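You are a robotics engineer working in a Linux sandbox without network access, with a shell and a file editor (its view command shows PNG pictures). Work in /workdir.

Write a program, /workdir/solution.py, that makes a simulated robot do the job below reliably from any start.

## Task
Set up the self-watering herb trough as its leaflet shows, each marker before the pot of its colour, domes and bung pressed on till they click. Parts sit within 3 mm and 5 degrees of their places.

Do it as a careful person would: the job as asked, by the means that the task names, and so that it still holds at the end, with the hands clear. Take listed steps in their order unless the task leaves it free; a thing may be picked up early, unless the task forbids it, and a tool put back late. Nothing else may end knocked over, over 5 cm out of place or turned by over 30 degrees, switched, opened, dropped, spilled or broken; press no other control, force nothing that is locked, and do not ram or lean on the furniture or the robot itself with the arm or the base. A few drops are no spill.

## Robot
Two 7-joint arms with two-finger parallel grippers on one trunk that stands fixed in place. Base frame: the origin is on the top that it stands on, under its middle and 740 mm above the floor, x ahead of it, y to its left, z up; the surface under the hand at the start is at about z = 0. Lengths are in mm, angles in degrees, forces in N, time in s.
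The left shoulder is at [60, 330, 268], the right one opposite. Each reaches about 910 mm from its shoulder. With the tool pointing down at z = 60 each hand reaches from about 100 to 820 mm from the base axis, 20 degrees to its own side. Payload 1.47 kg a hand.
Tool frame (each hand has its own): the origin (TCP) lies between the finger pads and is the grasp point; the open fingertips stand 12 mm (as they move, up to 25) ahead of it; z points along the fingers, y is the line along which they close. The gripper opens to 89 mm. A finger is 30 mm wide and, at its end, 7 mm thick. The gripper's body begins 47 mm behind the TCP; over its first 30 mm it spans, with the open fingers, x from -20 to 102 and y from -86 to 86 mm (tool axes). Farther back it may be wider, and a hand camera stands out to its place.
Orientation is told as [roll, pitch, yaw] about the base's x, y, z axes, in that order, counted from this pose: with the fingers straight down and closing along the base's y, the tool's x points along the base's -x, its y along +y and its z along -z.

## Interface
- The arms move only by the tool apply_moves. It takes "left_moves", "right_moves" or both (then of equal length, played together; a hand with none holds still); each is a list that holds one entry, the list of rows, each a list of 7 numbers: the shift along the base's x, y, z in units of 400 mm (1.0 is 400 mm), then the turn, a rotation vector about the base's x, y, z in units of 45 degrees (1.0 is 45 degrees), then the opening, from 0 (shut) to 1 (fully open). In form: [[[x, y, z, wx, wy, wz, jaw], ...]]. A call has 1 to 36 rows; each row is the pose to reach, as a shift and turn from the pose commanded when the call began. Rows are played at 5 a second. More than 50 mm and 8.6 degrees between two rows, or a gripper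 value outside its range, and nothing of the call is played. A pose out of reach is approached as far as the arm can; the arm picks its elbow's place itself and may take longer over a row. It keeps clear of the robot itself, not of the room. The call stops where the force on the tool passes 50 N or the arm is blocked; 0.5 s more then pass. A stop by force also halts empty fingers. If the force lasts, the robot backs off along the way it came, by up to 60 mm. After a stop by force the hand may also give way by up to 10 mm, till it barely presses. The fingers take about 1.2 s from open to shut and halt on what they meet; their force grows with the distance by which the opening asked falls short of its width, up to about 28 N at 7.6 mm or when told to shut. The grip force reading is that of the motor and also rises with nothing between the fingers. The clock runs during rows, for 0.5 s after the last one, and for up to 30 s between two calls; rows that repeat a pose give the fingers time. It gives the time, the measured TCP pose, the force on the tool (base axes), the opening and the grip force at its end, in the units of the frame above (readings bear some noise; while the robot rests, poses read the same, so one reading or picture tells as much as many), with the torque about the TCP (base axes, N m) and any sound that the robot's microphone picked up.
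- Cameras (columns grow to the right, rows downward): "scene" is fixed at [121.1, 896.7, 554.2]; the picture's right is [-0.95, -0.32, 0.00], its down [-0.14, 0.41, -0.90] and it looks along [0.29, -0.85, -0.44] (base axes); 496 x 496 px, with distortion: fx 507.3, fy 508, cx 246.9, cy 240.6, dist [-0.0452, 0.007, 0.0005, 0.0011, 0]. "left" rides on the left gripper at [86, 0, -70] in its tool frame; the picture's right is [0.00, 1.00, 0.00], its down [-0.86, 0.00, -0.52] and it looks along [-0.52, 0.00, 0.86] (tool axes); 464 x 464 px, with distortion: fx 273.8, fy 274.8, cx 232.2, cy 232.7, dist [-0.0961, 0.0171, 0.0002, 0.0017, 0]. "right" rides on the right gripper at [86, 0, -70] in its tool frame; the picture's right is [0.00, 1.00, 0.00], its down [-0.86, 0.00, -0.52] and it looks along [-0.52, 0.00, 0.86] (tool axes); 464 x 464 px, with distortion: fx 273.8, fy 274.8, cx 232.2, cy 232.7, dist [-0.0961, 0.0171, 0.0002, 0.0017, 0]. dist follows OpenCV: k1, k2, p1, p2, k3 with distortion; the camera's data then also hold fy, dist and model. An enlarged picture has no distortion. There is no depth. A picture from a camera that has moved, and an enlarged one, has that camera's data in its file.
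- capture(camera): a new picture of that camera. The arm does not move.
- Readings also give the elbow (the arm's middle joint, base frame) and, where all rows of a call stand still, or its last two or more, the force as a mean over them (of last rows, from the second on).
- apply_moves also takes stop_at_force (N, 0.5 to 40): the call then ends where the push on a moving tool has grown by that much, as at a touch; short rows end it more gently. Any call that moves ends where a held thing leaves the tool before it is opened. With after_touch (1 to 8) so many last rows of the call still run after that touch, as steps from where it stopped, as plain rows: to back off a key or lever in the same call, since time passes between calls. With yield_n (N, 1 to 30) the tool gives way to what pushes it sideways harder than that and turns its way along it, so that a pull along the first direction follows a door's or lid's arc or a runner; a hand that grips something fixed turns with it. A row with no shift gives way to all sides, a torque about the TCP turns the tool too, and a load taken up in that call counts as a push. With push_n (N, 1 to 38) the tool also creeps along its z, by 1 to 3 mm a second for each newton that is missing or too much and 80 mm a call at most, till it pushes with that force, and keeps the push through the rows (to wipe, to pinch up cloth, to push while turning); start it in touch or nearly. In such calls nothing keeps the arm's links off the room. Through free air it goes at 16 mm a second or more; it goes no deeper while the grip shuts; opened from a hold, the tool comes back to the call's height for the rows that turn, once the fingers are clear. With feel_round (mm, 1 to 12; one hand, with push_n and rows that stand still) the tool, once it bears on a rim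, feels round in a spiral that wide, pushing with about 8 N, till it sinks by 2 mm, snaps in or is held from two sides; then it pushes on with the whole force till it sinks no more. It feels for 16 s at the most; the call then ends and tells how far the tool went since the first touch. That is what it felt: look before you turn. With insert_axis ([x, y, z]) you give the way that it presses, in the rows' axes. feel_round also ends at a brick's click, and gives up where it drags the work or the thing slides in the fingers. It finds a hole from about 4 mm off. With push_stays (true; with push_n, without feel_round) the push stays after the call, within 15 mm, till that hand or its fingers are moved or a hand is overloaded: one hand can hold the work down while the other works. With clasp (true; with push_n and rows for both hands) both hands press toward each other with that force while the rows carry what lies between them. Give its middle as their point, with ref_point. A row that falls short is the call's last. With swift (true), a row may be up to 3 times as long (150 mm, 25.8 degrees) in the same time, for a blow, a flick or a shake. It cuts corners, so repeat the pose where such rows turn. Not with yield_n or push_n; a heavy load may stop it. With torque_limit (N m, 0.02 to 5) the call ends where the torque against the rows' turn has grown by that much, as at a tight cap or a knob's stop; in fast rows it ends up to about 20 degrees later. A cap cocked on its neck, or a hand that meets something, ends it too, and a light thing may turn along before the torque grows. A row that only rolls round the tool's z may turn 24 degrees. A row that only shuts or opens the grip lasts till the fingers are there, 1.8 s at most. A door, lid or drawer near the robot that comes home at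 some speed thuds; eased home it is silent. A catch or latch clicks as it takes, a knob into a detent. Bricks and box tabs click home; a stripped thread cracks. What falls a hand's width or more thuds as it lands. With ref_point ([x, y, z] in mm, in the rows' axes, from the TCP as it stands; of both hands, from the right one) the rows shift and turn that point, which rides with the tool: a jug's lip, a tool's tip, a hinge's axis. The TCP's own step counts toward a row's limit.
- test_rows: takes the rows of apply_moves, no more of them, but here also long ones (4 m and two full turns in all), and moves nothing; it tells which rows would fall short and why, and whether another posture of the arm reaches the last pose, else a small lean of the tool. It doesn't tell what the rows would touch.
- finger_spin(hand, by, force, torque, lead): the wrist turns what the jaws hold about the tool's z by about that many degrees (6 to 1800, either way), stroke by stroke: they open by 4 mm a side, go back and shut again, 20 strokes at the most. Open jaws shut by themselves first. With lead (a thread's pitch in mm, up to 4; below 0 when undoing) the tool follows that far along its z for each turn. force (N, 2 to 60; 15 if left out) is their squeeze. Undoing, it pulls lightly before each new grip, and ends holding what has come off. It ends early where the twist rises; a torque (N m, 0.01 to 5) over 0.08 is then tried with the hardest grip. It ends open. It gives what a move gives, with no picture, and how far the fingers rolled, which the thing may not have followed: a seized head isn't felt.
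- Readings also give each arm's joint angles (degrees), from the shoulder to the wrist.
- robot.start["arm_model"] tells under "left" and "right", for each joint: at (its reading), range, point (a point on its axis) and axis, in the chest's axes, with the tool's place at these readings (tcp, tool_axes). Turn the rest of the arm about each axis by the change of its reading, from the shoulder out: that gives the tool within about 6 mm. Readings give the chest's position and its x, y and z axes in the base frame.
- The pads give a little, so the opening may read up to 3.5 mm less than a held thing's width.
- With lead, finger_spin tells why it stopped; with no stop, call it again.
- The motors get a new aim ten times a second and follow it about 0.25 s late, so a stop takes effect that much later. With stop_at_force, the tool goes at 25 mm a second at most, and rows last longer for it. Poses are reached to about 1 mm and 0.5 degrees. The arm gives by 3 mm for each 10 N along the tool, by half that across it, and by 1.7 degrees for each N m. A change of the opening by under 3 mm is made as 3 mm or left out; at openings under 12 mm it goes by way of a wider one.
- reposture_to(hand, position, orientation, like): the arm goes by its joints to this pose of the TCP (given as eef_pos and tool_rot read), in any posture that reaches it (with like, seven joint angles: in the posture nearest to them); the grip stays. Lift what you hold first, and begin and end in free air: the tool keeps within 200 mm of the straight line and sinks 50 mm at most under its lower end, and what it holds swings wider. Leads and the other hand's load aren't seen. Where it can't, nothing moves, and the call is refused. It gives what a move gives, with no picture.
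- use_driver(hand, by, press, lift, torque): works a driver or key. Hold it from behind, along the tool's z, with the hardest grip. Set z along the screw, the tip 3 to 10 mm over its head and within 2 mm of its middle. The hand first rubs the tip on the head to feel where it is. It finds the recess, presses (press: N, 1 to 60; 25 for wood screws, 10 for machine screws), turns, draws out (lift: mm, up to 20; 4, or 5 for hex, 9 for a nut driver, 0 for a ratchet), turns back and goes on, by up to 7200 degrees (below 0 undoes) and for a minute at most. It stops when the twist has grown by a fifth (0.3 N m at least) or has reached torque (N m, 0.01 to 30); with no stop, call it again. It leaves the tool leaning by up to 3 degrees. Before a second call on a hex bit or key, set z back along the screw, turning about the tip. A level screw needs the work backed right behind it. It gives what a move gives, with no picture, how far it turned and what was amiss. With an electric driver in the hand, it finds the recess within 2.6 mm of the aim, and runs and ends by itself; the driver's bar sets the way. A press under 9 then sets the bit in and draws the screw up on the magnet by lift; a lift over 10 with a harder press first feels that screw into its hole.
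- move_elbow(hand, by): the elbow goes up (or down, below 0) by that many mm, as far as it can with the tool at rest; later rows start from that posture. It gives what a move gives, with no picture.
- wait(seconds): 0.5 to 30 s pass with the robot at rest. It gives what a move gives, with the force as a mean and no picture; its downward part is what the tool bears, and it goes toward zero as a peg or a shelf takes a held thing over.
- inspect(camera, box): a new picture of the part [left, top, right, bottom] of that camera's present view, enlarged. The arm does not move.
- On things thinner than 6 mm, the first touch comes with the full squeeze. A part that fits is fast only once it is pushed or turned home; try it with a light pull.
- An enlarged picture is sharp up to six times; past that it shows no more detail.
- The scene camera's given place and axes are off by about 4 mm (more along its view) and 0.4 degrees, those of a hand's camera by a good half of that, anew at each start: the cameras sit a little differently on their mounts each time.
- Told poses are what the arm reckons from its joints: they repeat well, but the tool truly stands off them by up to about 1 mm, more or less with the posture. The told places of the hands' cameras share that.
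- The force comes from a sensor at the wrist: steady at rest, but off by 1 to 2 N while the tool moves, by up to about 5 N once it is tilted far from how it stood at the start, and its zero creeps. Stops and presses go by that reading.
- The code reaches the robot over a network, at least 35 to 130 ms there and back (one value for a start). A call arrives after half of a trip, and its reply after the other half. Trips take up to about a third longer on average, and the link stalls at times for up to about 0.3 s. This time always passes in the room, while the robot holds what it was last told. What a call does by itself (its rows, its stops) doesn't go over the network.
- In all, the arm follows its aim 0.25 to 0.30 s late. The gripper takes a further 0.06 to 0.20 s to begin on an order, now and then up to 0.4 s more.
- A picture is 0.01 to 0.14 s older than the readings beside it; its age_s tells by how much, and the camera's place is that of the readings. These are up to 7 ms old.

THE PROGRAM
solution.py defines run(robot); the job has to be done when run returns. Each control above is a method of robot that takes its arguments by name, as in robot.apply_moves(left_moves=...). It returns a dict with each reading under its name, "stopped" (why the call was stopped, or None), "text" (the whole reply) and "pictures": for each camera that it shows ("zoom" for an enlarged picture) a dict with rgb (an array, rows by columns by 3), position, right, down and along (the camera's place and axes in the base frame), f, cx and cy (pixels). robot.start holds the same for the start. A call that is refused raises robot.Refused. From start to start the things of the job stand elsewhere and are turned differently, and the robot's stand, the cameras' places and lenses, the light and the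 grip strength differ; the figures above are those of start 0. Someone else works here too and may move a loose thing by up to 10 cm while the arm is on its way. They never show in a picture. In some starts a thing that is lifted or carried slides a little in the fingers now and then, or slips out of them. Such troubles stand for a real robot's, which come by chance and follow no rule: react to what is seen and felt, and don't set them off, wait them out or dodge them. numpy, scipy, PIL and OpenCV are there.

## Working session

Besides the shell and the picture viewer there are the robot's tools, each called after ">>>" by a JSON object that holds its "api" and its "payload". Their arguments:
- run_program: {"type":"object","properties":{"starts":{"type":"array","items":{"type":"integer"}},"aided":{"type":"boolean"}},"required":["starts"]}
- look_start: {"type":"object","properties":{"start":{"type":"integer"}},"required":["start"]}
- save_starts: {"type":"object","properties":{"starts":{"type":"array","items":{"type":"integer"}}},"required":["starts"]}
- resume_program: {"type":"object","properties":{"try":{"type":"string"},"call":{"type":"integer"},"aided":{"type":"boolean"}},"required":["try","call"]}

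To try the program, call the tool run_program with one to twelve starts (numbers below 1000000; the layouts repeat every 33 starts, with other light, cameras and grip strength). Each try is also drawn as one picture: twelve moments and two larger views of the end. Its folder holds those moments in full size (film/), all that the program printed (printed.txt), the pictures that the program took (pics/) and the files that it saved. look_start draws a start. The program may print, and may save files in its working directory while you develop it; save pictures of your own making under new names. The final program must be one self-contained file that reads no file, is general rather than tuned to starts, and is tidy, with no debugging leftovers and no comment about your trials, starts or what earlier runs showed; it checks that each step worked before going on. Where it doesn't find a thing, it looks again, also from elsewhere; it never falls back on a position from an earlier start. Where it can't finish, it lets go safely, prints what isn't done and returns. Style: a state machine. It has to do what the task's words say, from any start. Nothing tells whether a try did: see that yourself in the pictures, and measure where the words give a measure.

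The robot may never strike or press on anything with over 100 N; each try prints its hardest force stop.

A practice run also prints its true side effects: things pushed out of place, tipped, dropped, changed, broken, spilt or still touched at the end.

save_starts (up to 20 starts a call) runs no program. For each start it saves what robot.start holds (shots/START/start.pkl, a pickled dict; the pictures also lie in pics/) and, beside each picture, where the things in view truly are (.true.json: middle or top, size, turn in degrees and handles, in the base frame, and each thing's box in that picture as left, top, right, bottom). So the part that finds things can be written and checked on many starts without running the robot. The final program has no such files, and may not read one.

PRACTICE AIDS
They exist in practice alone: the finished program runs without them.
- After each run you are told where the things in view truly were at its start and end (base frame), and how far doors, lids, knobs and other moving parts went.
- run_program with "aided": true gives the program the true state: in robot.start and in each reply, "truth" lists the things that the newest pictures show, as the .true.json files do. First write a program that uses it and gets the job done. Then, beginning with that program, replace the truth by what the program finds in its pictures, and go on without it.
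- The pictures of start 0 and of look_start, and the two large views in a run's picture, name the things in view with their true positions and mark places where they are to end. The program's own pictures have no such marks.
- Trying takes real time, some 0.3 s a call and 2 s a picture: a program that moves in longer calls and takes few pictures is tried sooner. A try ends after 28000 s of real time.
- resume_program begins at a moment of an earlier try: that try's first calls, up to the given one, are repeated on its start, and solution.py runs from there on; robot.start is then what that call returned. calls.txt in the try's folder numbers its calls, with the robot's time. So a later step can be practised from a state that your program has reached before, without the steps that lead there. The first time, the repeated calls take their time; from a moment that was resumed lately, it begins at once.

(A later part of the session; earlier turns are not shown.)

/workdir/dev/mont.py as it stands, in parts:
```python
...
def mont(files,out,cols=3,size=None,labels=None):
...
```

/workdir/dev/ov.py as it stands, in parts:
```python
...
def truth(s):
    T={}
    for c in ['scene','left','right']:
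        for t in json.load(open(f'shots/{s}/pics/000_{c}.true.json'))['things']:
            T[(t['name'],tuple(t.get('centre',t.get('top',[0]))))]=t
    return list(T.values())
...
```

View /tmp/m.png

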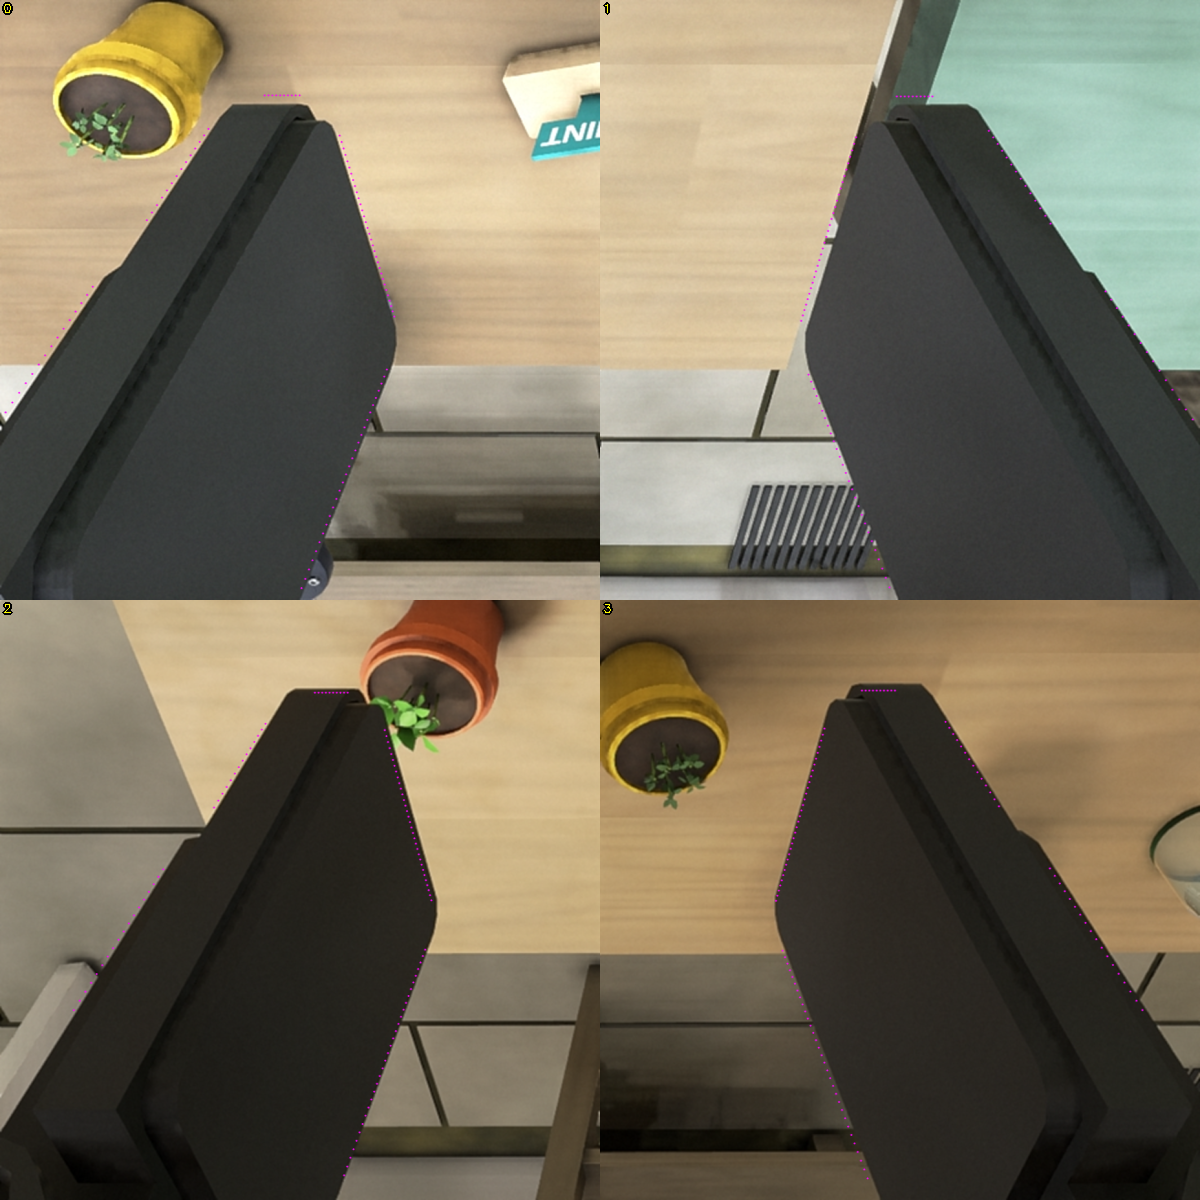

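```bash
cd /workdir; ls; cat src/10_geom.py src/20_shapes.py src/30_vision.py
```

```text
dev
pics
runs
shots
solution.py
src
start0
import itertools
from dataclasses import dataclass, field

import cv2
import numpy as np
from scipy.spatial.transform import Rotation

# ---------------------------------------------------------------- poses (4 x 4; mm, degrees)

UP = np.array([0.0, 0.0, 1.0])


def pose(xyz=(0, 0, 0), rot=None):
    T = np.eye(4)
    T[:3, 3] = xyz
    if rot is not None:
        T[:3, :3] = rot
    return T


def rotvec(v):
    return Rotation.from_rotvec(np.asarray(v, float), degrees=True).as_matrix()


def turn_between(a, b):
    """Rotation vector, in base axes, that turns pose a into pose b."""
    return Rotation.from_matrix(b[:3, :3] @ a[:3, :3].T).as_rotvec(degrees=True)


def standing(x, y, z=0.0, yaw=0.0):
    return pose((x, y, z), rotvec((0, 0, yaw)))


def moved(T, shift=(0, 0, 0), turn=(0, 0, 0)):
    """T shifted along the base axes and turned about its own origin."""
    return pose(T[:3, 3] + shift, rotvec(turn) @ T[:3, :3])


def raised(T, dz):
    return moved(T, (0, 0, dz))


def inv(T):
    return pose(-T[:3, :3].T @ T[:3, 3], T[:3, :3].T)


def apply(T, points):
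    return np.asarray(points, float) @ T[:3, :3].T + T[:3, 3]


def norm(v):
    return np.linalg.norm(v, axis=-1)


def unit(v):
    return v / (norm(v)[..., None] + 1e-12)


def wrap(angle, period=360.0):
    return (angle + period / 2) % period - period / 2


def heading(v):
    return np.degrees(np.arctan2(v[1], v[0]))


def yaw_of(T):
    return heading(T[:3, 0])


def tilt_of(T):
    return np.degrees(np.arccos(np.clip(T[2, 2], -1, 1)))


def gap(a, b):
    """Level distance between two poses."""
    return norm(a[:2, 3] - b[:2, 3])


# ---------------------------------------------------------------- shapes
# An outline is an array of rows [point, tangent] in the shape's own frame.

def line(a, b, step=2.0):
    a, b = np.array(a, float), np.array(b, float)
    n = max(2, int(norm(b - a) / step))
    points = a + (np.arange(n)[:, None] + 0.5) / n * (b - a)
    return np.c_[points, np.tile(unit(b - a), (n, 1))]


def ring(x, y, z, radius, step=2.0):
    t = np.linspace(0, 2 * np.pi, max(16, int(2 * np.pi * radius / step)), endpoint=False)
    c, s, o = np.cos(t), np.sin(t), np.zeros_like(t)
    return np.c_[x + radius * c, y + radius * s, z + o, -s, c, o]


def frame(x, y, z, length, width, corner=0.0, step=2.0):
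    a, b = length / 2, width / 2
    sides = []
    for s in (-1, 1):
        sides.append(line((x - a + corner, y + s * b, z), (x + a - corner, y + s * b, z), step))
        sides.append(line((x + s * a, y - b + corner, z), (x + s * a, y + b - corner, z), step))
    return np.vstack(sides)


def behind_boxes(points, eye, boxes):
    """Which points are hidden from the eye by boxes given as (low corner, high corner)."""
    ray = eye - points
    ray = np.where(np.abs(ray) < 1e-9, 1e-9, ray)
    hidden = np.zeros(len(points), bool)
    for low, high in boxes:
        a, b = (np.array(low) - points) / ray, (np.array(high) - points) / ray
        enter, leave = np.minimum(a, b).max(1), np.maximum(a, b).min(1)
        hidden |= (enter < leave) & (leave > 0) & (enter < 1)
    return hidden


class Blocky:
    """A shape with fixed edges; its boxes hide the edges behind them."""

    def __init__(self, edges, boxes=()):
        self.edges = np.vstack(edges)
        self.boxes = [(np.array(low) + 0.3, np.array(high) - 0.3) for low, high in boxes]

    def outline(self, eye):
        return self.edges[~self.hides(self.edges[:, :3], eye)]

    def hides(self, points, eye):
        return behind_boxes(points, eye, self.boxes)


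class Round:
    """A solid turned about z. Its profile lists (radius, height) from the foot upward."""

    def __init__(self, profile, rings=(), flanks=None, step=1.5):
        self.r, self.z = np.array(profile, float).T
        self.z = self.z + 1e-4 * np.arange(len(self.z))
        self.rings = np.vstack([ring(0, 0, z, r, step) for r, z in list(profile) + list(rings)])
        self.flanks = flanks or [p for p in zip(profile, profile[1:]) if p[1][1] - p[0][1] > 4]
        self.step = step

    def outline(self, eye):
        parts = [self.rings]
        for (r0, z0), (r1, z1) in self.flanks:
            at_eye = r0 + (r1 - r0) * (eye[2] - z0) / (z1 - z0)
            if abs(at_eye) < 0.95 * norm(eye[:2]):
                for side in (-1, 1):
                    t = np.arctan2(eye[1], eye[0]) + side * np.arccos(at_eye / norm(eye[:2]))
                    c, s = np.cos(t), np.sin(t)
                    parts.append(line((r0 * c, r0 * s, z0), (r1 * c, r1 * s, z1), self.step))
        edges = np.vstack(parts)
        return edges[~self.hides(edges[:, :3], eye)]

    def hides(self, points, eye):
        way = np.geomspace(0.7, 90, 24)[:, None, None] * unit(eye - points) + points
        radius = np.interp(way[..., 2], self.z, self.r, left=-1, right=-1)
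        return (norm(way[..., :2]) < radius - 0.15).any(0)


# ---------------------------------------------------------------- pictures and shape fitting

class View:
    """A picture and the pose of its camera (x right, y down, z along the view)."""

    def __init__(self, picture, camera, screens=()):
        self.rgb = picture["rgb"]
        self.camera, self.eye = camera, camera[:3, 3]
        self.focal = np.array([picture["f"], picture.get("fy", picture["f"])])
        self.centre = np.array([picture["cx"], picture["cy"]]) - PIXEL_SHIFT
        self.dist = np.array(picture.get("dist", np.zeros(5)), float)
        self.screens = list(screens)
        self.size = np.array(self.rgb.shape[1::-1])
        self.level = (self.rgb / (np.median(self.rgb) + 25)).astype(np.float32)
        self.soft = cv2.GaussianBlur(self.level, (0, 0), 0.8)
        self.cache = {}

    def project(self, points):
        local = (points - self.eye) @ self.camera[:3, :3]
        depth = np.maximum(local[..., 2], 1e-3)
        u, v = np.clip(local[..., 0] / depth, -3, 3), np.clip(local[..., 1] / depth, -3, 3)
        if self.dist.any():
            k1, k2, p1, p2, k3 = self.dist
            r2 = u * u + v * v
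            g = 1 + r2 * (k1 + r2 * (k2 + r2 * k3))
            u, v = (u * g + 2 * p1 * u * v + p2 * (r2 + 2 * u * u),
                    v * g + p1 * (r2 + 2 * v * v) + 2 * p2 * u * v)
        return np.stack([u, v], -1) * self.focal + self.centre

    def on_level(self, pixels, z):
        """The points at height z that these pixels show."""
        flat = (np.array(pixels, float).reshape(-1, 1, 2) - self.centre) / self.focal
        flat = cv2.undistortPoints(flat, np.eye(3), self.dist)[:, 0]
        rays = np.c_[flat, np.ones(len(flat))] @ self.camera[:3, :3].T
        return self.eye + rays * ((z - self.eye[2]) / np.minimum(rays[:, 2], -1e-3))[:, None]

    def scale(self, points):
        """Pixels to a millimetre."""
        return self.focal[0] / np.maximum((points - self.eye) @ self.camera[:3, 2], 1.0)

    def shows(self, points, margin=3):
        uv = self.project(points)
        seen = ((uv > margin) & (uv < self.size - 1 - margin)).all(-1)
        for shape, T in self.screens:
            back = inv(T)
            seen &= ~shape.hides(apply(back, points), apply(back, self.eye))
        return seen

    def edge_field(self, blur):
        """Per pixel the edge's doubled direction, of length 1 where the edge is strong."""
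        if blur not in self.cache:
            tone = cv2.GaussianBlur(np.log(self.level + 0.17), (0, 0), blur)
            gx, gy = (cv2.Sobel(tone, cv2.CV_32F, *d) * (blur / 8) for d in ((1, 0), (0, 1)))
            xx, xy, yy = (gx * gx).sum(2), (gx * gy).sum(2), (gy * gy).sum(2)
            self.cache[blur] = np.dstack([xx - yy, 2 * xy]) / (xx + yy + 0.035 ** 2)[..., None]
        return self.cache[blur]

    def trace(self, shape, T):
        """The shape's visible edge points (base frame), their pixels and their normals."""
        edges = shape.outline(apply(inv(T), self.eye))
        points, tangents = apply(T, edges[:, :3]), edges[:, 3:] @ T[:3, :3].T
        seen = self.shows(points)
        points, tangents = points[seen], tangents[seen]
        uv = self.project(points)
        along = unit(self.project(points + 0.1 * tangents) - uv)
        return points, uv, np.c_[-along[:, 1], along[:, 0]]


def sample(image, uv):
    """Image values at an (n, m, 2) array of pixels."""
    return cv2.remap(image, uv.astype(np.float32), None, cv2.INTER_LINEAR,
                     borderMode=cv2.BORDER_REPLICATE)


def agreement(view, shape, T, shifts, slack):
    """For each shift of the shape the mean agreement of its outline with the picture's edges."""
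    points, uv, normals = view.trace(shape, T)
    if len(points) < 12:
        return np.zeros(len(shifts)), 0
    keep = np.linspace(0, len(points) - 1, min(len(points), 240)).astype(int)
    points, (nx, ny) = points[keep], normals[keep].T
    blur = float(np.clip(np.round(slack * np.median(view.scale(points)) * 2) / 2, 0.7, 6))
    found = sample(view.edge_field(blur), view.project(points + shifts[:, None]))
    return (found[..., 0] * (nx * nx - ny * ny) + found[..., 1] * (2 * nx * ny)).mean(1), len(uv)


def search(views, shape, starts, reach, step, axes=((1, 0, 0), (0, 1, 0))):
    """The best pose among the starts and their shifts on a grid, and its score."""
    ticks = np.arange(-np.ceil(reach / step), np.ceil(reach / step) + 1) * step
    shifts = np.array(list(itertools.product(ticks, repeat=len(axes)))) @ np.array(axes, float)
    best, best_score = starts[0], -1.0
    for T in starts:
        scores, counts = zip(*(agreement(v, shape, T, shifts, 0.45 * step) for v in views))
        total = np.array(counts) @ np.array(scores) / max(sum(counts), 1)
        if total.max() > best_score:
            best, best_score = moved(T, shifts[total.argmax()]), total.max()
    return best, best_score


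def nearest_edges(view, uv, normals, reach):
    """Along each normal the offset (pixels) of the strongest edge near by, and whether one is."""
    t = np.arange(-np.ceil(reach) - 1.5, np.ceil(reach) + 1.6, 0.5)
    strip = sample(view.soft, uv[:, None] + t[:, None] * normals[:, None])
    slope, t = norm(strip[:, 2:] - strip[:, :-2]), t[1:-1]
    peak = (slope[:, 1:-1] >= slope[:, :-2]) & (slope[:, 1:-1] > slope[:, 2:])
    worth = peak * np.sqrt(slope[:, 1:-1]) * np.exp(-0.7 * (t[1:-1] / reach) ** 2)
    rows, k = np.arange(len(uv)), worth.argmax(1) + 1
    a, b, c = slope[rows, k - 1], slope[rows, k], slope[rows, k + 1]
    offset = t[k] + 0.25 * np.clip((a - c) / np.minimum(a - 2 * b + c, -1e-9), -2, 2)
    return offset, peak[rows, k - 1] & (b > 0.018)


def refine(views, shape, start, loose, reaches=(2.0, 1.2, 0.8, 0.6, 0.5), prior=None, axes=None):
    """Fits the shape's pose to the pictures' edges.

    loose tells how far the pose may lie from the prior: three shifts and three turns about the
    shape's origin, along the given axes. Returns the pose and the share of the outline found.
    """
    prior = start if prior is None else prior
    axes = np.eye(3) if axes is None else axes
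    stiffness = np.diag(1 / np.maximum(np.array(loose, float), 1e-3) ** 2)
    T, share = start, 0.0
    for reach in reaches:
        rows, misses, spans, total = [], [], [], 0
        for view in views:
            points, uv, normals = view.trace(shape, T)
            if len(points) < 6:
                continue
            scale = np.median(view.scale(points))
            span = max(reach * scale, 1.2)
            offset, found = nearest_edges(view, uv, normals, span)
            pull = np.stack([((view.project(points + 0.1 * a) - uv) * normals).sum(1) * 10
                             for a in axes.T], 1)
            lever = np.cross((points - T[:3, 3]) @ axes, pull) * np.pi / 180
            rows.append(np.c_[pull, lever][found] / scale)
            misses.append(offset[found] / scale)
            spans.append(np.full(found.sum(), span / scale))
            total += len(points)
        if sum(map(len, misses)) < 8:
            return T, 0.0
        J, miss, span = np.vstack(rows), np.concatenate(misses), np.concatenate(spans)
        away = np.r_[(T[:3, 3] - prior[:3, 3]) @ axes, turn_between(prior, T) @ axes]
        step = np.zeros(6)
        for _ in range(5):
            weight = 1 / (1 + ((miss - J @ step) / (0.3 * span)) ** 2)
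            weight *= min(1.0, 60 / len(miss)) / (0.2 * span) ** 2
            step = np.linalg.solve((J.T * weight) @ J + stiffness,
                                   (J.T * weight) @ miss - stiffness @ away)
        T = moved(T, axes @ step[:3], axes @ step[3:])
        share = (np.abs(miss - J @ step) < 0.6 * span).sum() / total
    return T, share
```

```bash
cd /workdir; cat dev/dv.py dev/lib0.py dev/kin.py dev/ov.py dev/mont.py; cat dev/d1.py; cat dev/d2.py
```

```text
"""dev helpers on top of the sources"""
import sys,pickle,glob,json
sys.path.insert(0,'/workdir/dev')
PIXEL_SHIFT=0.0
for f in sorted(glob.glob('/workdir/src/[0-9]*.py')): exec(compile(open(f).read(),f,'exec'))
from mont import mont
from scipy.optimize import least_squares
np.set_printoptions(precision=2,suppress=True,linewidth=200)
_a=np.radians(31.12); NOM=pose((85.6,0,-69.8),np.array([[0,1,0],[-np.cos(_a),0,-np.sin(_a)],[-np.sin(_a),0,np.cos(_a)]]).T)
def told(p):
    u,s,vt=np.linalg.svd(np.array([p['right'],p['down'],p['along']]).T); return pose(p['position'],u@vt)
def draw(v,items,s=2,crop=None):
    im=cv2.resize(np.ascontiguousarray(v.rgb[:,:,::-1]),None,fx=s,fy=s,interpolation=cv2.INTER_CUBIC)
    for sh,T in items:
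        for u in v.trace(sh,T)[1]: cv2.circle(im,tuple(int(x) for x in ((u+.5)*s-.5)*8),7,(255,0,255),-1,cv2.LINE_AA,3)
    return im
def fitdims(make,par,obs,reaches=(1.5,1,.7,.5,.4),free=None,loose=(9,9,9,5,5,5),pdof=range(6)):
    """obs: list of [views,T]; jointly fits dims and the poses"""
    free=free or list(par); par=dict(par); pdof=list(pdof)
    for reach in reaches:
        sh=make(par); A=[];B=[]
        for oi,(views,T) in enumerate(obs):
            for v in views:
                eye=apply(inv(T),v.eye); e0=sh.outline(eye)
                pts,uv,n=v.trace(sh,T)
                if len(pts)<10: continue
                loc=apply(inv(T),pts); sc=np.median(v.scale(pts))
                off,ok=nearest_edges(v,uv,n,max(1.2,reach*sc))
                pull=np.stack([((v.project(pts+.1*a)-uv)*n).sum(1)*10 for a in np.eye(3)],1)
                J=np.zeros((len(pts),len(free)+6*len(obs)))
                from scipy.spatial import cKDTree
                for k,name in enumerate(free):
                    p2=dict(par);p2[name]+=.002; e2=make(p2).outline(eye)[:,:3]
                    d,i=cKDTree(e2).query(loc); D=(e2[i]-loc)/.002; D[d>.01]=0
                    J[:,k]=((D@T[:3,:3].T)*pull).sum(1)
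                J[:,len(free)+6*oi:len(free)+6*oi+6]=np.c_[pull,np.cross(pts-T[:3,3],pull)*np.pi/180]*np.isin(np.arange(6),pdof)
                A.append(J[ok]/sc);B.append(off[ok]/sc)
        A=np.vstack(A);B=np.concatenate(B);x=np.zeros(A.shape[1])
        for _ in range(8):
            w=1/(1+((B-A@x)/(.25*reach))**2); x=np.linalg.solve((A.T*w)@A+.05*np.eye(len(x)),(A.T*w)@B)
        for k,name in enumerate(free): par[name]+=x[k]
        for oi,o in enumerate(obs): d=x[len(free)+6*oi:][:6]; o[1]=moved(o[1],d[:3],d[3:])
    print({k:round(float(v),2) for k,v in par.items()},'med',np.median(np.abs(B-A@x)).round(3))
    return par
import numpy as np, pickle, time
from scipy.spatial.transform import Rotation as Rot
np.set_printoptions(precision=2,suppress=True,linewidth=200)
R0=np.diag([-1.,1,-1])
def rotm(rpy): return Rot.from_euler('xyz',rpy,degrees=True).as_matrix()@R0
CAM=np.array([86.,0,-70])
class B:
    def __init__(s,robot):
        s.r=robot; s.last=robot.start; s.jaw={h:min(1,robot.start[h+'_opening']/88.8) for h in ('left','right')}; s.log=[]
        s.truth=robot.start.get('truth')
    def pos(s,h): return np.array(s.last[h+'_eef_pos'])
    def rot(s,h): return rotm(s.last[h+'_tool_rot'])
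    def rows(s,h,rows,**k):
        s.last=s.r.apply_moves(**{h+'_moves':[[list(map(float,r)) for r in rows]]},**k)
        if s.last['stopped']: print('  stopped:',s.last['stopped'])
        return s.last
    def goto(s,h,p,rpy=None,jaw=None,step=45,**k):
        if jaw is not None: s.jaw[h]=jaw
        p0=s.pos(h); r0=s.rot(h)
        R=r0 if rpy is None else (rotm(rpy) if np.ndim(rpy)==1 else rpy)
        d=np.array(p)-p0; w=Rot.from_matrix(R@r0.T).as_rotvec(degrees=True)
        n=int(max(1,np.ceil(np.linalg.norm(d)/step),np.ceil(np.linalg.norm(w)/8)))
        return s.rows(h,[[*(d*k/n/400),*(w*k/n/45),s.jaw[h]] for k in range(1,n+1)],**k)
    def shift(s,h,d,step=45,**k):
        d=np.array(d,float);n=int(max(1,np.ceil(np.linalg.norm(d)/step)))
        return s.rows(h,[[*(d*k/n/400),0,0,0,s.jaw[h]] for k in range(1,n+1)],**k)
    def grip(s,h,mm):
        s.jaw[h]=mm/88.8
        return s.rows(h,[[0,0,0,0,0,0,s.jaw[h]]]*2)
    def show(s,h,tag=''):
        l=s.last
        print(tag,h,l['clock'],l[h+'_eef_pos'],l[h+'_tool_rot'],'F',l[h+'_ft_force'],'M',l[h+'_moment'],'op',l[h+'_opening'],l[h+'_gripper_force'],[x for x in l['text'].split('\n') if not x.startswith(('left_','right_','chest','clock')) and 'joints allow' not in x])
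    def keep(s,h,pic,tag):
        s.log.append(dict(tag=tag,hand=h,pic=pic,read={k:v for k,v in s.last.items() if k not in('pictures','text')}))
        return pic
    def cap(s,h,tag=''):
        return s.keep(h,s.r.capture(camera=h)['pictures'][h],tag)
    def zoom(s,h,P,rad,tag=''):
        if h=='scene':
            c=s.r.start['pictures']['scene']; X=np.array([c['right'],c['down'],c['along']])@(np.array(P)-c['position']); W=496
        else:
            c=s.r.start['pictures'][h]
            t=s.rot(h).T@(np.array(P)-s.pos(h))-CAM
            X=np.array([[0,1,0],[-.8565,0,-.516],[-.516,0,.8565]])@t; W=464
        x=X[:2]/X[2]; r2=x@x; x=x*(1+c['dist'][0]*r2+c['dist'][1]*r2*r2)
        u=x*c['f']+[c['cx'],c['cy']]; r=max(W/12,rad*c['f']/X[2]); r=min(r,W/2)
        u=np.clip(u,r,W-r)
        return s.keep(h,s.r.inspect(camera=h,box=[int(round(v)) for v in (u[0]-r,u[1]-r,u[0]+r,u[1]+r)])['pictures']['zoom'],tag)
    def view(s,h,P,dist,yaw,elev):
        """camera looks at P from dist, elev degrees above the horizon"""
        pitch=-(59-elev)
        R=rotm([0,pitch,yaw]); al=R@np.array([-.516,0,.8565])
        return s.goto(h,np.array(P)-al*dist-R@CAM,R)
    def save(s,n='log.pkl'): pickle.dump(s.log,open(n,'wb'))
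class Kin:
    def __init__(s,m,chest):
        s.at=np.array(m['at']); s.lim=np.array(m['range']); s.pt=np.array(m['point'])+chest; s.ax=np.array(m['axis']); s.ax/=np.linalg.norm(s.ax,axis=1)[:,None]
        s.tcp=np.array(m['tcp'])+chest; s.R=np.array(m['tool_axes']).T
    def fk(s,q):
        R=np.eye(3);t=np.zeros(3);P=[];A=[]
        for i,Ri in enumerate(Rot.from_rotvec(s.ax*(np.array(q)-s.at)[:,None],degrees=True).as_matrix()):
            P.append(R@s.pt[i]+t);A.append(R@s.ax[i])
            t=t+R@(s.pt[i]-Ri@s.pt[i]);R=R@Ri
        return R@s.tcp+t,R@s.R,np.array(P),np.array(A)
    def ik(s,p,R,q0,w=np.ones(7)):
        q=np.array(q0,float)
        for _ in range(100):
            t,Rt,P,A=s.fk(q); e=np.r_[(p-t)/300,Rot.from_matrix(R@Rt.T).as_rotvec()]
            if np.abs(e).max()<1e-4: return q
            J=np.vstack([np.cross(A,t-P).T/300,A.T])*w
            d=w*(J.T@np.linalg.solve(J@J.T+1e-5*np.eye(6),e)); q+=np.degrees(d*min(1,.3/np.abs(d).max()))
        return None
import pickle, json, numpy as np, cv2
def truth(s):
    T={}
    for c in ['scene','left','right']:
        for t in json.load(open(f'shots/{s}/pics/000_{c}.true.json'))['things']:
            T[(t['name'],tuple(t.get('centre',t.get('top',[0]))))]=t
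    return list(T.values())
if __name__=='__main__':
  for s in range(40):
    d=pickle.load(open(f'shots/{s}/start.pkl','rb'))
    p=d['pictures']['scene']
    print(s,'cam',p['position'],p['f'],p['rgb'].shape,'L',d['left_eef_pos'],'R',d['right_eef_pos'],d['chest position'],d['pictures']['left']['f'])
    print('    ',' | '.join(f"{t['name'].replace('seedling ','').replace('stoneware ','')[:9]} {t['centre'][0]:.0f},{t['centre'][1]:.0f}"+(f" y{t['yaw']:.0f}" if any(k in t['name'] for k in ['trough','mint marker','float']) else '') for t in sorted(truth(s),key=lambda t:t['name'])))
import sys,cv2,numpy as np
def mont(files,out,cols=3,size=None,labels=None):
    ims=[cv2.imread(f) if isinstance(f,str) else f for f in files]
    if size is None: size=max(max(i.shape[:2]) for i in ims)
    o=[]
    for k,i in enumerate(ims):
        s=size/max(i.shape[:2]); j=cv2.resize(i,None,fx=s,fy=s,interpolation=cv2.INTER_AREA if s<1 else cv2.INTER_CUBIC) if s!=1 else i.copy()
        c=np.zeros((size,size,3),np.uint8); c[:j.shape[0],:j.shape[1]]=j[:size,:size]
        l=labels[k] if labels else (files[k][-30:] if isinstance(files[k],str) else str(k))
        cv2.putText(c,l,(3,12),0,0.4,(0,0,0),3);cv2.putText(c,l,(3,12),0,0.4,(0,255,255),1)
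        o.append(c)
    while len(o)%cols:o.append(np.zeros_like(o[0]))
    cv2.imwrite(out,np.vstack([np.hstack(o[i:i+cols]) for i in range(0,len(o),cols)]))
if __name__=='__main__':
    mont(sys.argv[4:],sys.argv[1],int(sys.argv[2]),int(sys.argv[3]) or None)
from dv import *
from ov import truth
def deck(p):
    o=[frame(0,0,p['dz'],290,104,5,4),ring(p['bx'],p['by'],p['dz'],p['br']),ring(p['fx'],p['fy'],p['dz'],p['fr'])]
    for k in range(3):
        x=p['cx']+(k-1)*p['pitch']
        o+=[ring(x,p['cy'],p['dz'],p['wr']),ring(x,p['cy'],p['cz'],p['cro'],4),ring(x,p['cy'],p['cz'],p['cri'],4),frame(x,p['sy'],20,p['sl'],p['sw'],2.1),frame(x,p['sy'],20,p['il'],p['iw'],.6)]
    return Blocky(o)
def trough(p): return Blocky([frame(0,0,53,308,122,5,5),frame(0,0,53,p['il'],p['iw'],3,5),frame(0,0,p['lz'],p['ll'],p['lw'],3,5)])
dp=dict(dz=8.5,bx=116,by=-21,br=12.35,fx=118,fy=27,fr=6.35,cx=-24,pitch=78,cy=13.5,cz=17.5,wr=7.35,cro=27.3,cri=25,sy=-39.8,sl=22,sw=12.2,il=12.8,iw=3.8)
tp=dict(il=292,iw=106,lz=40,ll=278,lw=92)
od=[];ot=[];meta=[]
for s in (0,3,10,17):
    L=pickle.load(open(f'runs/008_start{s}/log.pkl','rb')); tr={t['name']:t for t in truth(s)}
    for l in L:
        if l['tag']!='cal': continue
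        v=View(l['pic'],told(l['pic']))
        for name,sh,o in (('trough deck',deck(dp),od),('stoneware trough',trough(tp),ot)):
            T=standing(*tr[name]['centre'][:2],0,tr[name]['yaw'])
            if len(v.trace(sh,T)[0])<.6*len(sh.edges): continue
            T,sc=search([v],sh,[raised(T,z) for z in (-6,-4,-2,0,2,4,6)],8,1.); T,q=refine([v],sh,T,(5,5,5,.5,.5,1),(1.5,1.5,1,1,.7,.7,.5))
            if q>.6:
                o.append([[v],T])
                meta.append((s,l['hand'],told(l['pic']),o[-1],o is ot))
print(len(od),len(ot))
dp=fitdims(deck,dp,od,(1,.7,.5,.4)); tp=fitdims(trough,tp,ot,(1,.7,.5,.4))
print(np.array([T[2,3] for v,T in od]).mean(),np.array([T[2,3] for v,T in ot]).mean())
M={}
for key in sorted(set(m[:2] for m in meta)):
    I=[m for m in meta if m[:2]==key]
    def res(x):
        C=pose(x[:3],rotvec(x[3:6])); r=[]
        for m in I:
            y=x[6:9] if m[4] else x[9:12]; W=standing(y[0],y[1],0,y[2])
            T=m[2]@C@inv(m[2])@m[3][1]; r+=[*(T[:3,3]-W[:3,3]),*(turn_between(W,T)*3)]
        return np.r_[r,x[3:6]*.5]
    x0=[0]*6
    for k in (True,False): T=[m for m in I if m[4]==k][0][3][1]; x0+=[T[0,3],T[1,3],yaw_of(T)]
    r=least_squares(res,x0,loss='soft_l1',f_scale=.3); M[key]=pose(r.x[:3],rotvec(r.x[3:6]))
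    print(key,len(I),r.x,np.sqrt(np.mean(r.fun**2)).round(2))
pickle.dump(M,open('dev/mounts.pkl','wb'))
from dv import *
M=pickle.load(open('dev/mounts.pkl','rb'))
def fingers(p,h=44.4):
    o=[]
    for s in (-1,1):
        o+=[line((-12,s*h,p['zp0']),(11,s*h,p['zp1']),.7),line((p['xf0'],s*h,8),(p['xf1'],s*h,-14),.7),
            line((p['xt'],s*(h+2.8),p['zt']),(p['xt'],s*(h+6),p['zt']),.3),
            line((15,s*(h+p['yo0']),8),(15,s*(h+p['yo1']),-2),.7),line((10,s*(h+p['yb0']),-3),(10,s*(h+p['yb1']),-16),.7)]
    return Blocky(o)
p=dict(zp0=11,zp1=11,xf0=-14.5,xf1=-14.5,xt=14,zt=12,yo0=7,yo1=7,yb0=12,yb1=12)
obs=[];keys=[]
for s in (0,3,10,17):
    L=pickle.load(open(f'runs/008_start{s}/log.pkl','rb'))
    for h in ('left','right'):
        obs.append([[View(l['pic'],NOM@M[s,h]) for l in L if l['tag']=='finger' and l['hand']==h],np.eye(4)]); keys.append((s,h))
p=fitdims(fingers,p,obs,(2,2,1.5,1,.7,.5),[k for k in p if k!='xt'],pdof=[])
mont([draw(v,[(fingers(p),np.eye(4))]) for o in (obs[1],obs[2]) for v in o[0]],'/tmp/m.png',2,600)
for (vs,T),k in zip(obs,keys):
    T,q=refine(vs,fingers(p),np.eye(4),(3,3,3,.001,.001,.001),(1,.7,.5,.3)); print(k,T[:3,3],q)
p=fitdims(fingers,p,obs,(.5,.4,.3),[k for k in p if k!='xt'],pdof=range(6))
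for (vs,T),k in zip(obs,keys): print(k,T[:3,3],turn_between(np.eye(4),T))
```

```bash
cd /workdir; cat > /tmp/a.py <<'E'
import sys; sys.path.insert(0,'/workdir/dev')
from dv import *
L=pickle.load(open('runs/005_start0/log.pkl','rb'))
for i,l in enumerate(L): print(i,l['tag'],l['hand'],np.round(l['pic']['position']),round(l['pic']['f']))
mont([np.ascontiguousarray(L[i]['pic']['rgb'][:,:,::-1]) for i in range(20,31)],'/tmp/m.png',4,400,[str(i) for i in range(20,31)])
from ov import truth
for t in truth(0): print({k:v for k,v in t.items() if k!='box'})
E
python /tmp/a.py
```

```text
0 deck right [384.  25. 318.] 274
1 deck right [384.  25. 318.] 777
2 deck right [384.  24. 318.] 779
3 trough right [384.  24. 318.] 650
4 trough right [384.  24. 318.] 657
5 deck right [261.  24. 279.] 274
6 deck right [261.  24. 279.] 854
7 deck right [261.  24. 279.] 856
8 trough right [261.  24. 280.] 583
9 trough right [262.  24. 280.] 590
10 deck right [314. -90. 280.] 274
11 deck right [315. -90. 279.] 756
12 deck right [315. -90. 279.] 901
13 trough right [315. -90. 279.] 534
14 trough right [315. -90. 279.] 718
15 deck right [399.  47. 319.] 274
16 deck right [399.  47. 319.] 788
17 deck right [399.  47. 319.] 751
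18 trough right [399.  47. 319.] 678
19 trough right [399.  47. 319.] 647
20 bung right [ 345. -175.  236.] 1642
21 bung right [ 242. -176.  164.] 1629
22 dome right [ 487. -303.  257.] 1224
23 dome right [ 387. -305.  186.] 1224
24 marker right [ 352. -336.  318.] 274
25 marker right [ 352. -337.  318.] 1473
26 pot left [398. 337. 274.] 1105
27 pot left [256. 336. 191.] 1105
28 wick left [300. 381. 316.] 274
29 wick left [300. 381. 316.] 1394
30 pot left [300. 381. 316.] 1543
{'name': 'stoneware trough', 'centre': [341.0, 26.0, 27.0], 'size': [308.0, 122.0, 53.0], 'yaw': -91.0, 'tilt': 0, 'foot_top_z': [0.0, 53.0]}
{'name': 'trough deck', 'centre': [480.0, 25.0, 10.0], 'size': [290.0, 104.0, 20.0], 'yaw': -90.0, 'tilt': 0, 'foot_top_z': [0.0, 20.0]}
{'name': 'wick stick', 'centre': [181.0, 304.0, 39.0], 'size': [14.0, 14.0, 67.0], 'yaw': -82.0, 'tilt': 0, 'foot_top_z': [5.0, 72.0]}
{'name': 'basil seedling pot', 'centre': [440.0, 335.0, 38.0], 'size': [60.0, 60.0, 76.0], 'yaw': 117.0, 'tilt': 0, 'foot_top_z': [0.0, 76.0]}
{'name': 'basil marker', 'centre': [202.0, -347.0, 29.0], 'size': [46.0, 3.0, 48.0], 'yaw': -78.0, 'tilt': 1, 'foot_top_z': [5.0, 53.0]}
{'name': 'wick stick', 'centre': [188.0, 254.0, 39.0], 'size': [14.0, 14.0, 67.0], 'yaw': -82.0, 'tilt': 0, 'foot_top_z': [5.0, 72.0]}
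{'name': 'mint seedling pot', 'centre': [567.0, 421.0, 38.0], 'size': [60.0, 60.0, 76.0], 'yaw': -94.0, 'tilt': 0, 'foot_top_z': [0.0, 76.0]}
{'name': 'mint marker', 'centre': [170.0, -190.0, 29.0], 'size': [46.0, 3.0, 48.0], 'yaw': -78.0, 'tilt': 1, 'foot_top_z': [5.0, 53.0]}
{'name': 'wick stick', 'centre': [195.0, 205.0, 39.0], 'size': [14.0, 14.0, 67.0], 'yaw': -82.0, 'tilt': 0, 'foot_top_z': [5.0, 72.0]}
{'name': 'thyme seedling pot', 'centre': [193.0, 14.0, 38.0], 'size': [60.0, 60.0, 76.0], 'yaw': 31.0, 'tilt': 0, 'foot_top_z': [0.0, 76.0]}
{'name': 'thyme marker', 'centre': [186.0, -268.0, 29.0], 'size': [46.0, 3.0, 48.0], 'yaw': -78.0, 'tilt': 1, 'foot_top_z': [5.0, 53.0]}
{'name': 'level float', 'centre': [202.0, 155.0, 48.0], 'size': [12.0, 12.0, 85.0], 'yaw': -82.0, 'tilt': 0, 'foot_top_z': [5.0, 90.0]}
{'name': 'seedling dome', 'centre': [339.0, -506.0, 32.0], 'size': [62.0, 62.0, 63.0], 'yaw': -49.0, 'tilt': 0, 'foot_top_z': [0.0, 63.0]}
{'name': 'seedling dome', 'centre': [289.0, -384.0, 32.0], 'size': [62.0, 62.0, 63.0], 'yaw': 27.0, 'tilt': 0, 'foot_top_z': [0.0, 63.0]}
{'name': 'seedling dome', 'centre': [568.0, -304.0, 32.0], 'size': [62.0, 62.0, 63.0], 'yaw': -156.0, 'tilt': 0, 'foot_top_z': [0.0, 63.0]}
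{'name': 'filler bung', 'centre': [425.0, -175.0, 11.0], 'size': [32.0, 32.0, 22.0], 'yaw': -22.0, 'tilt': 0, 'foot_top_z': [0.0, 22.0]}
```

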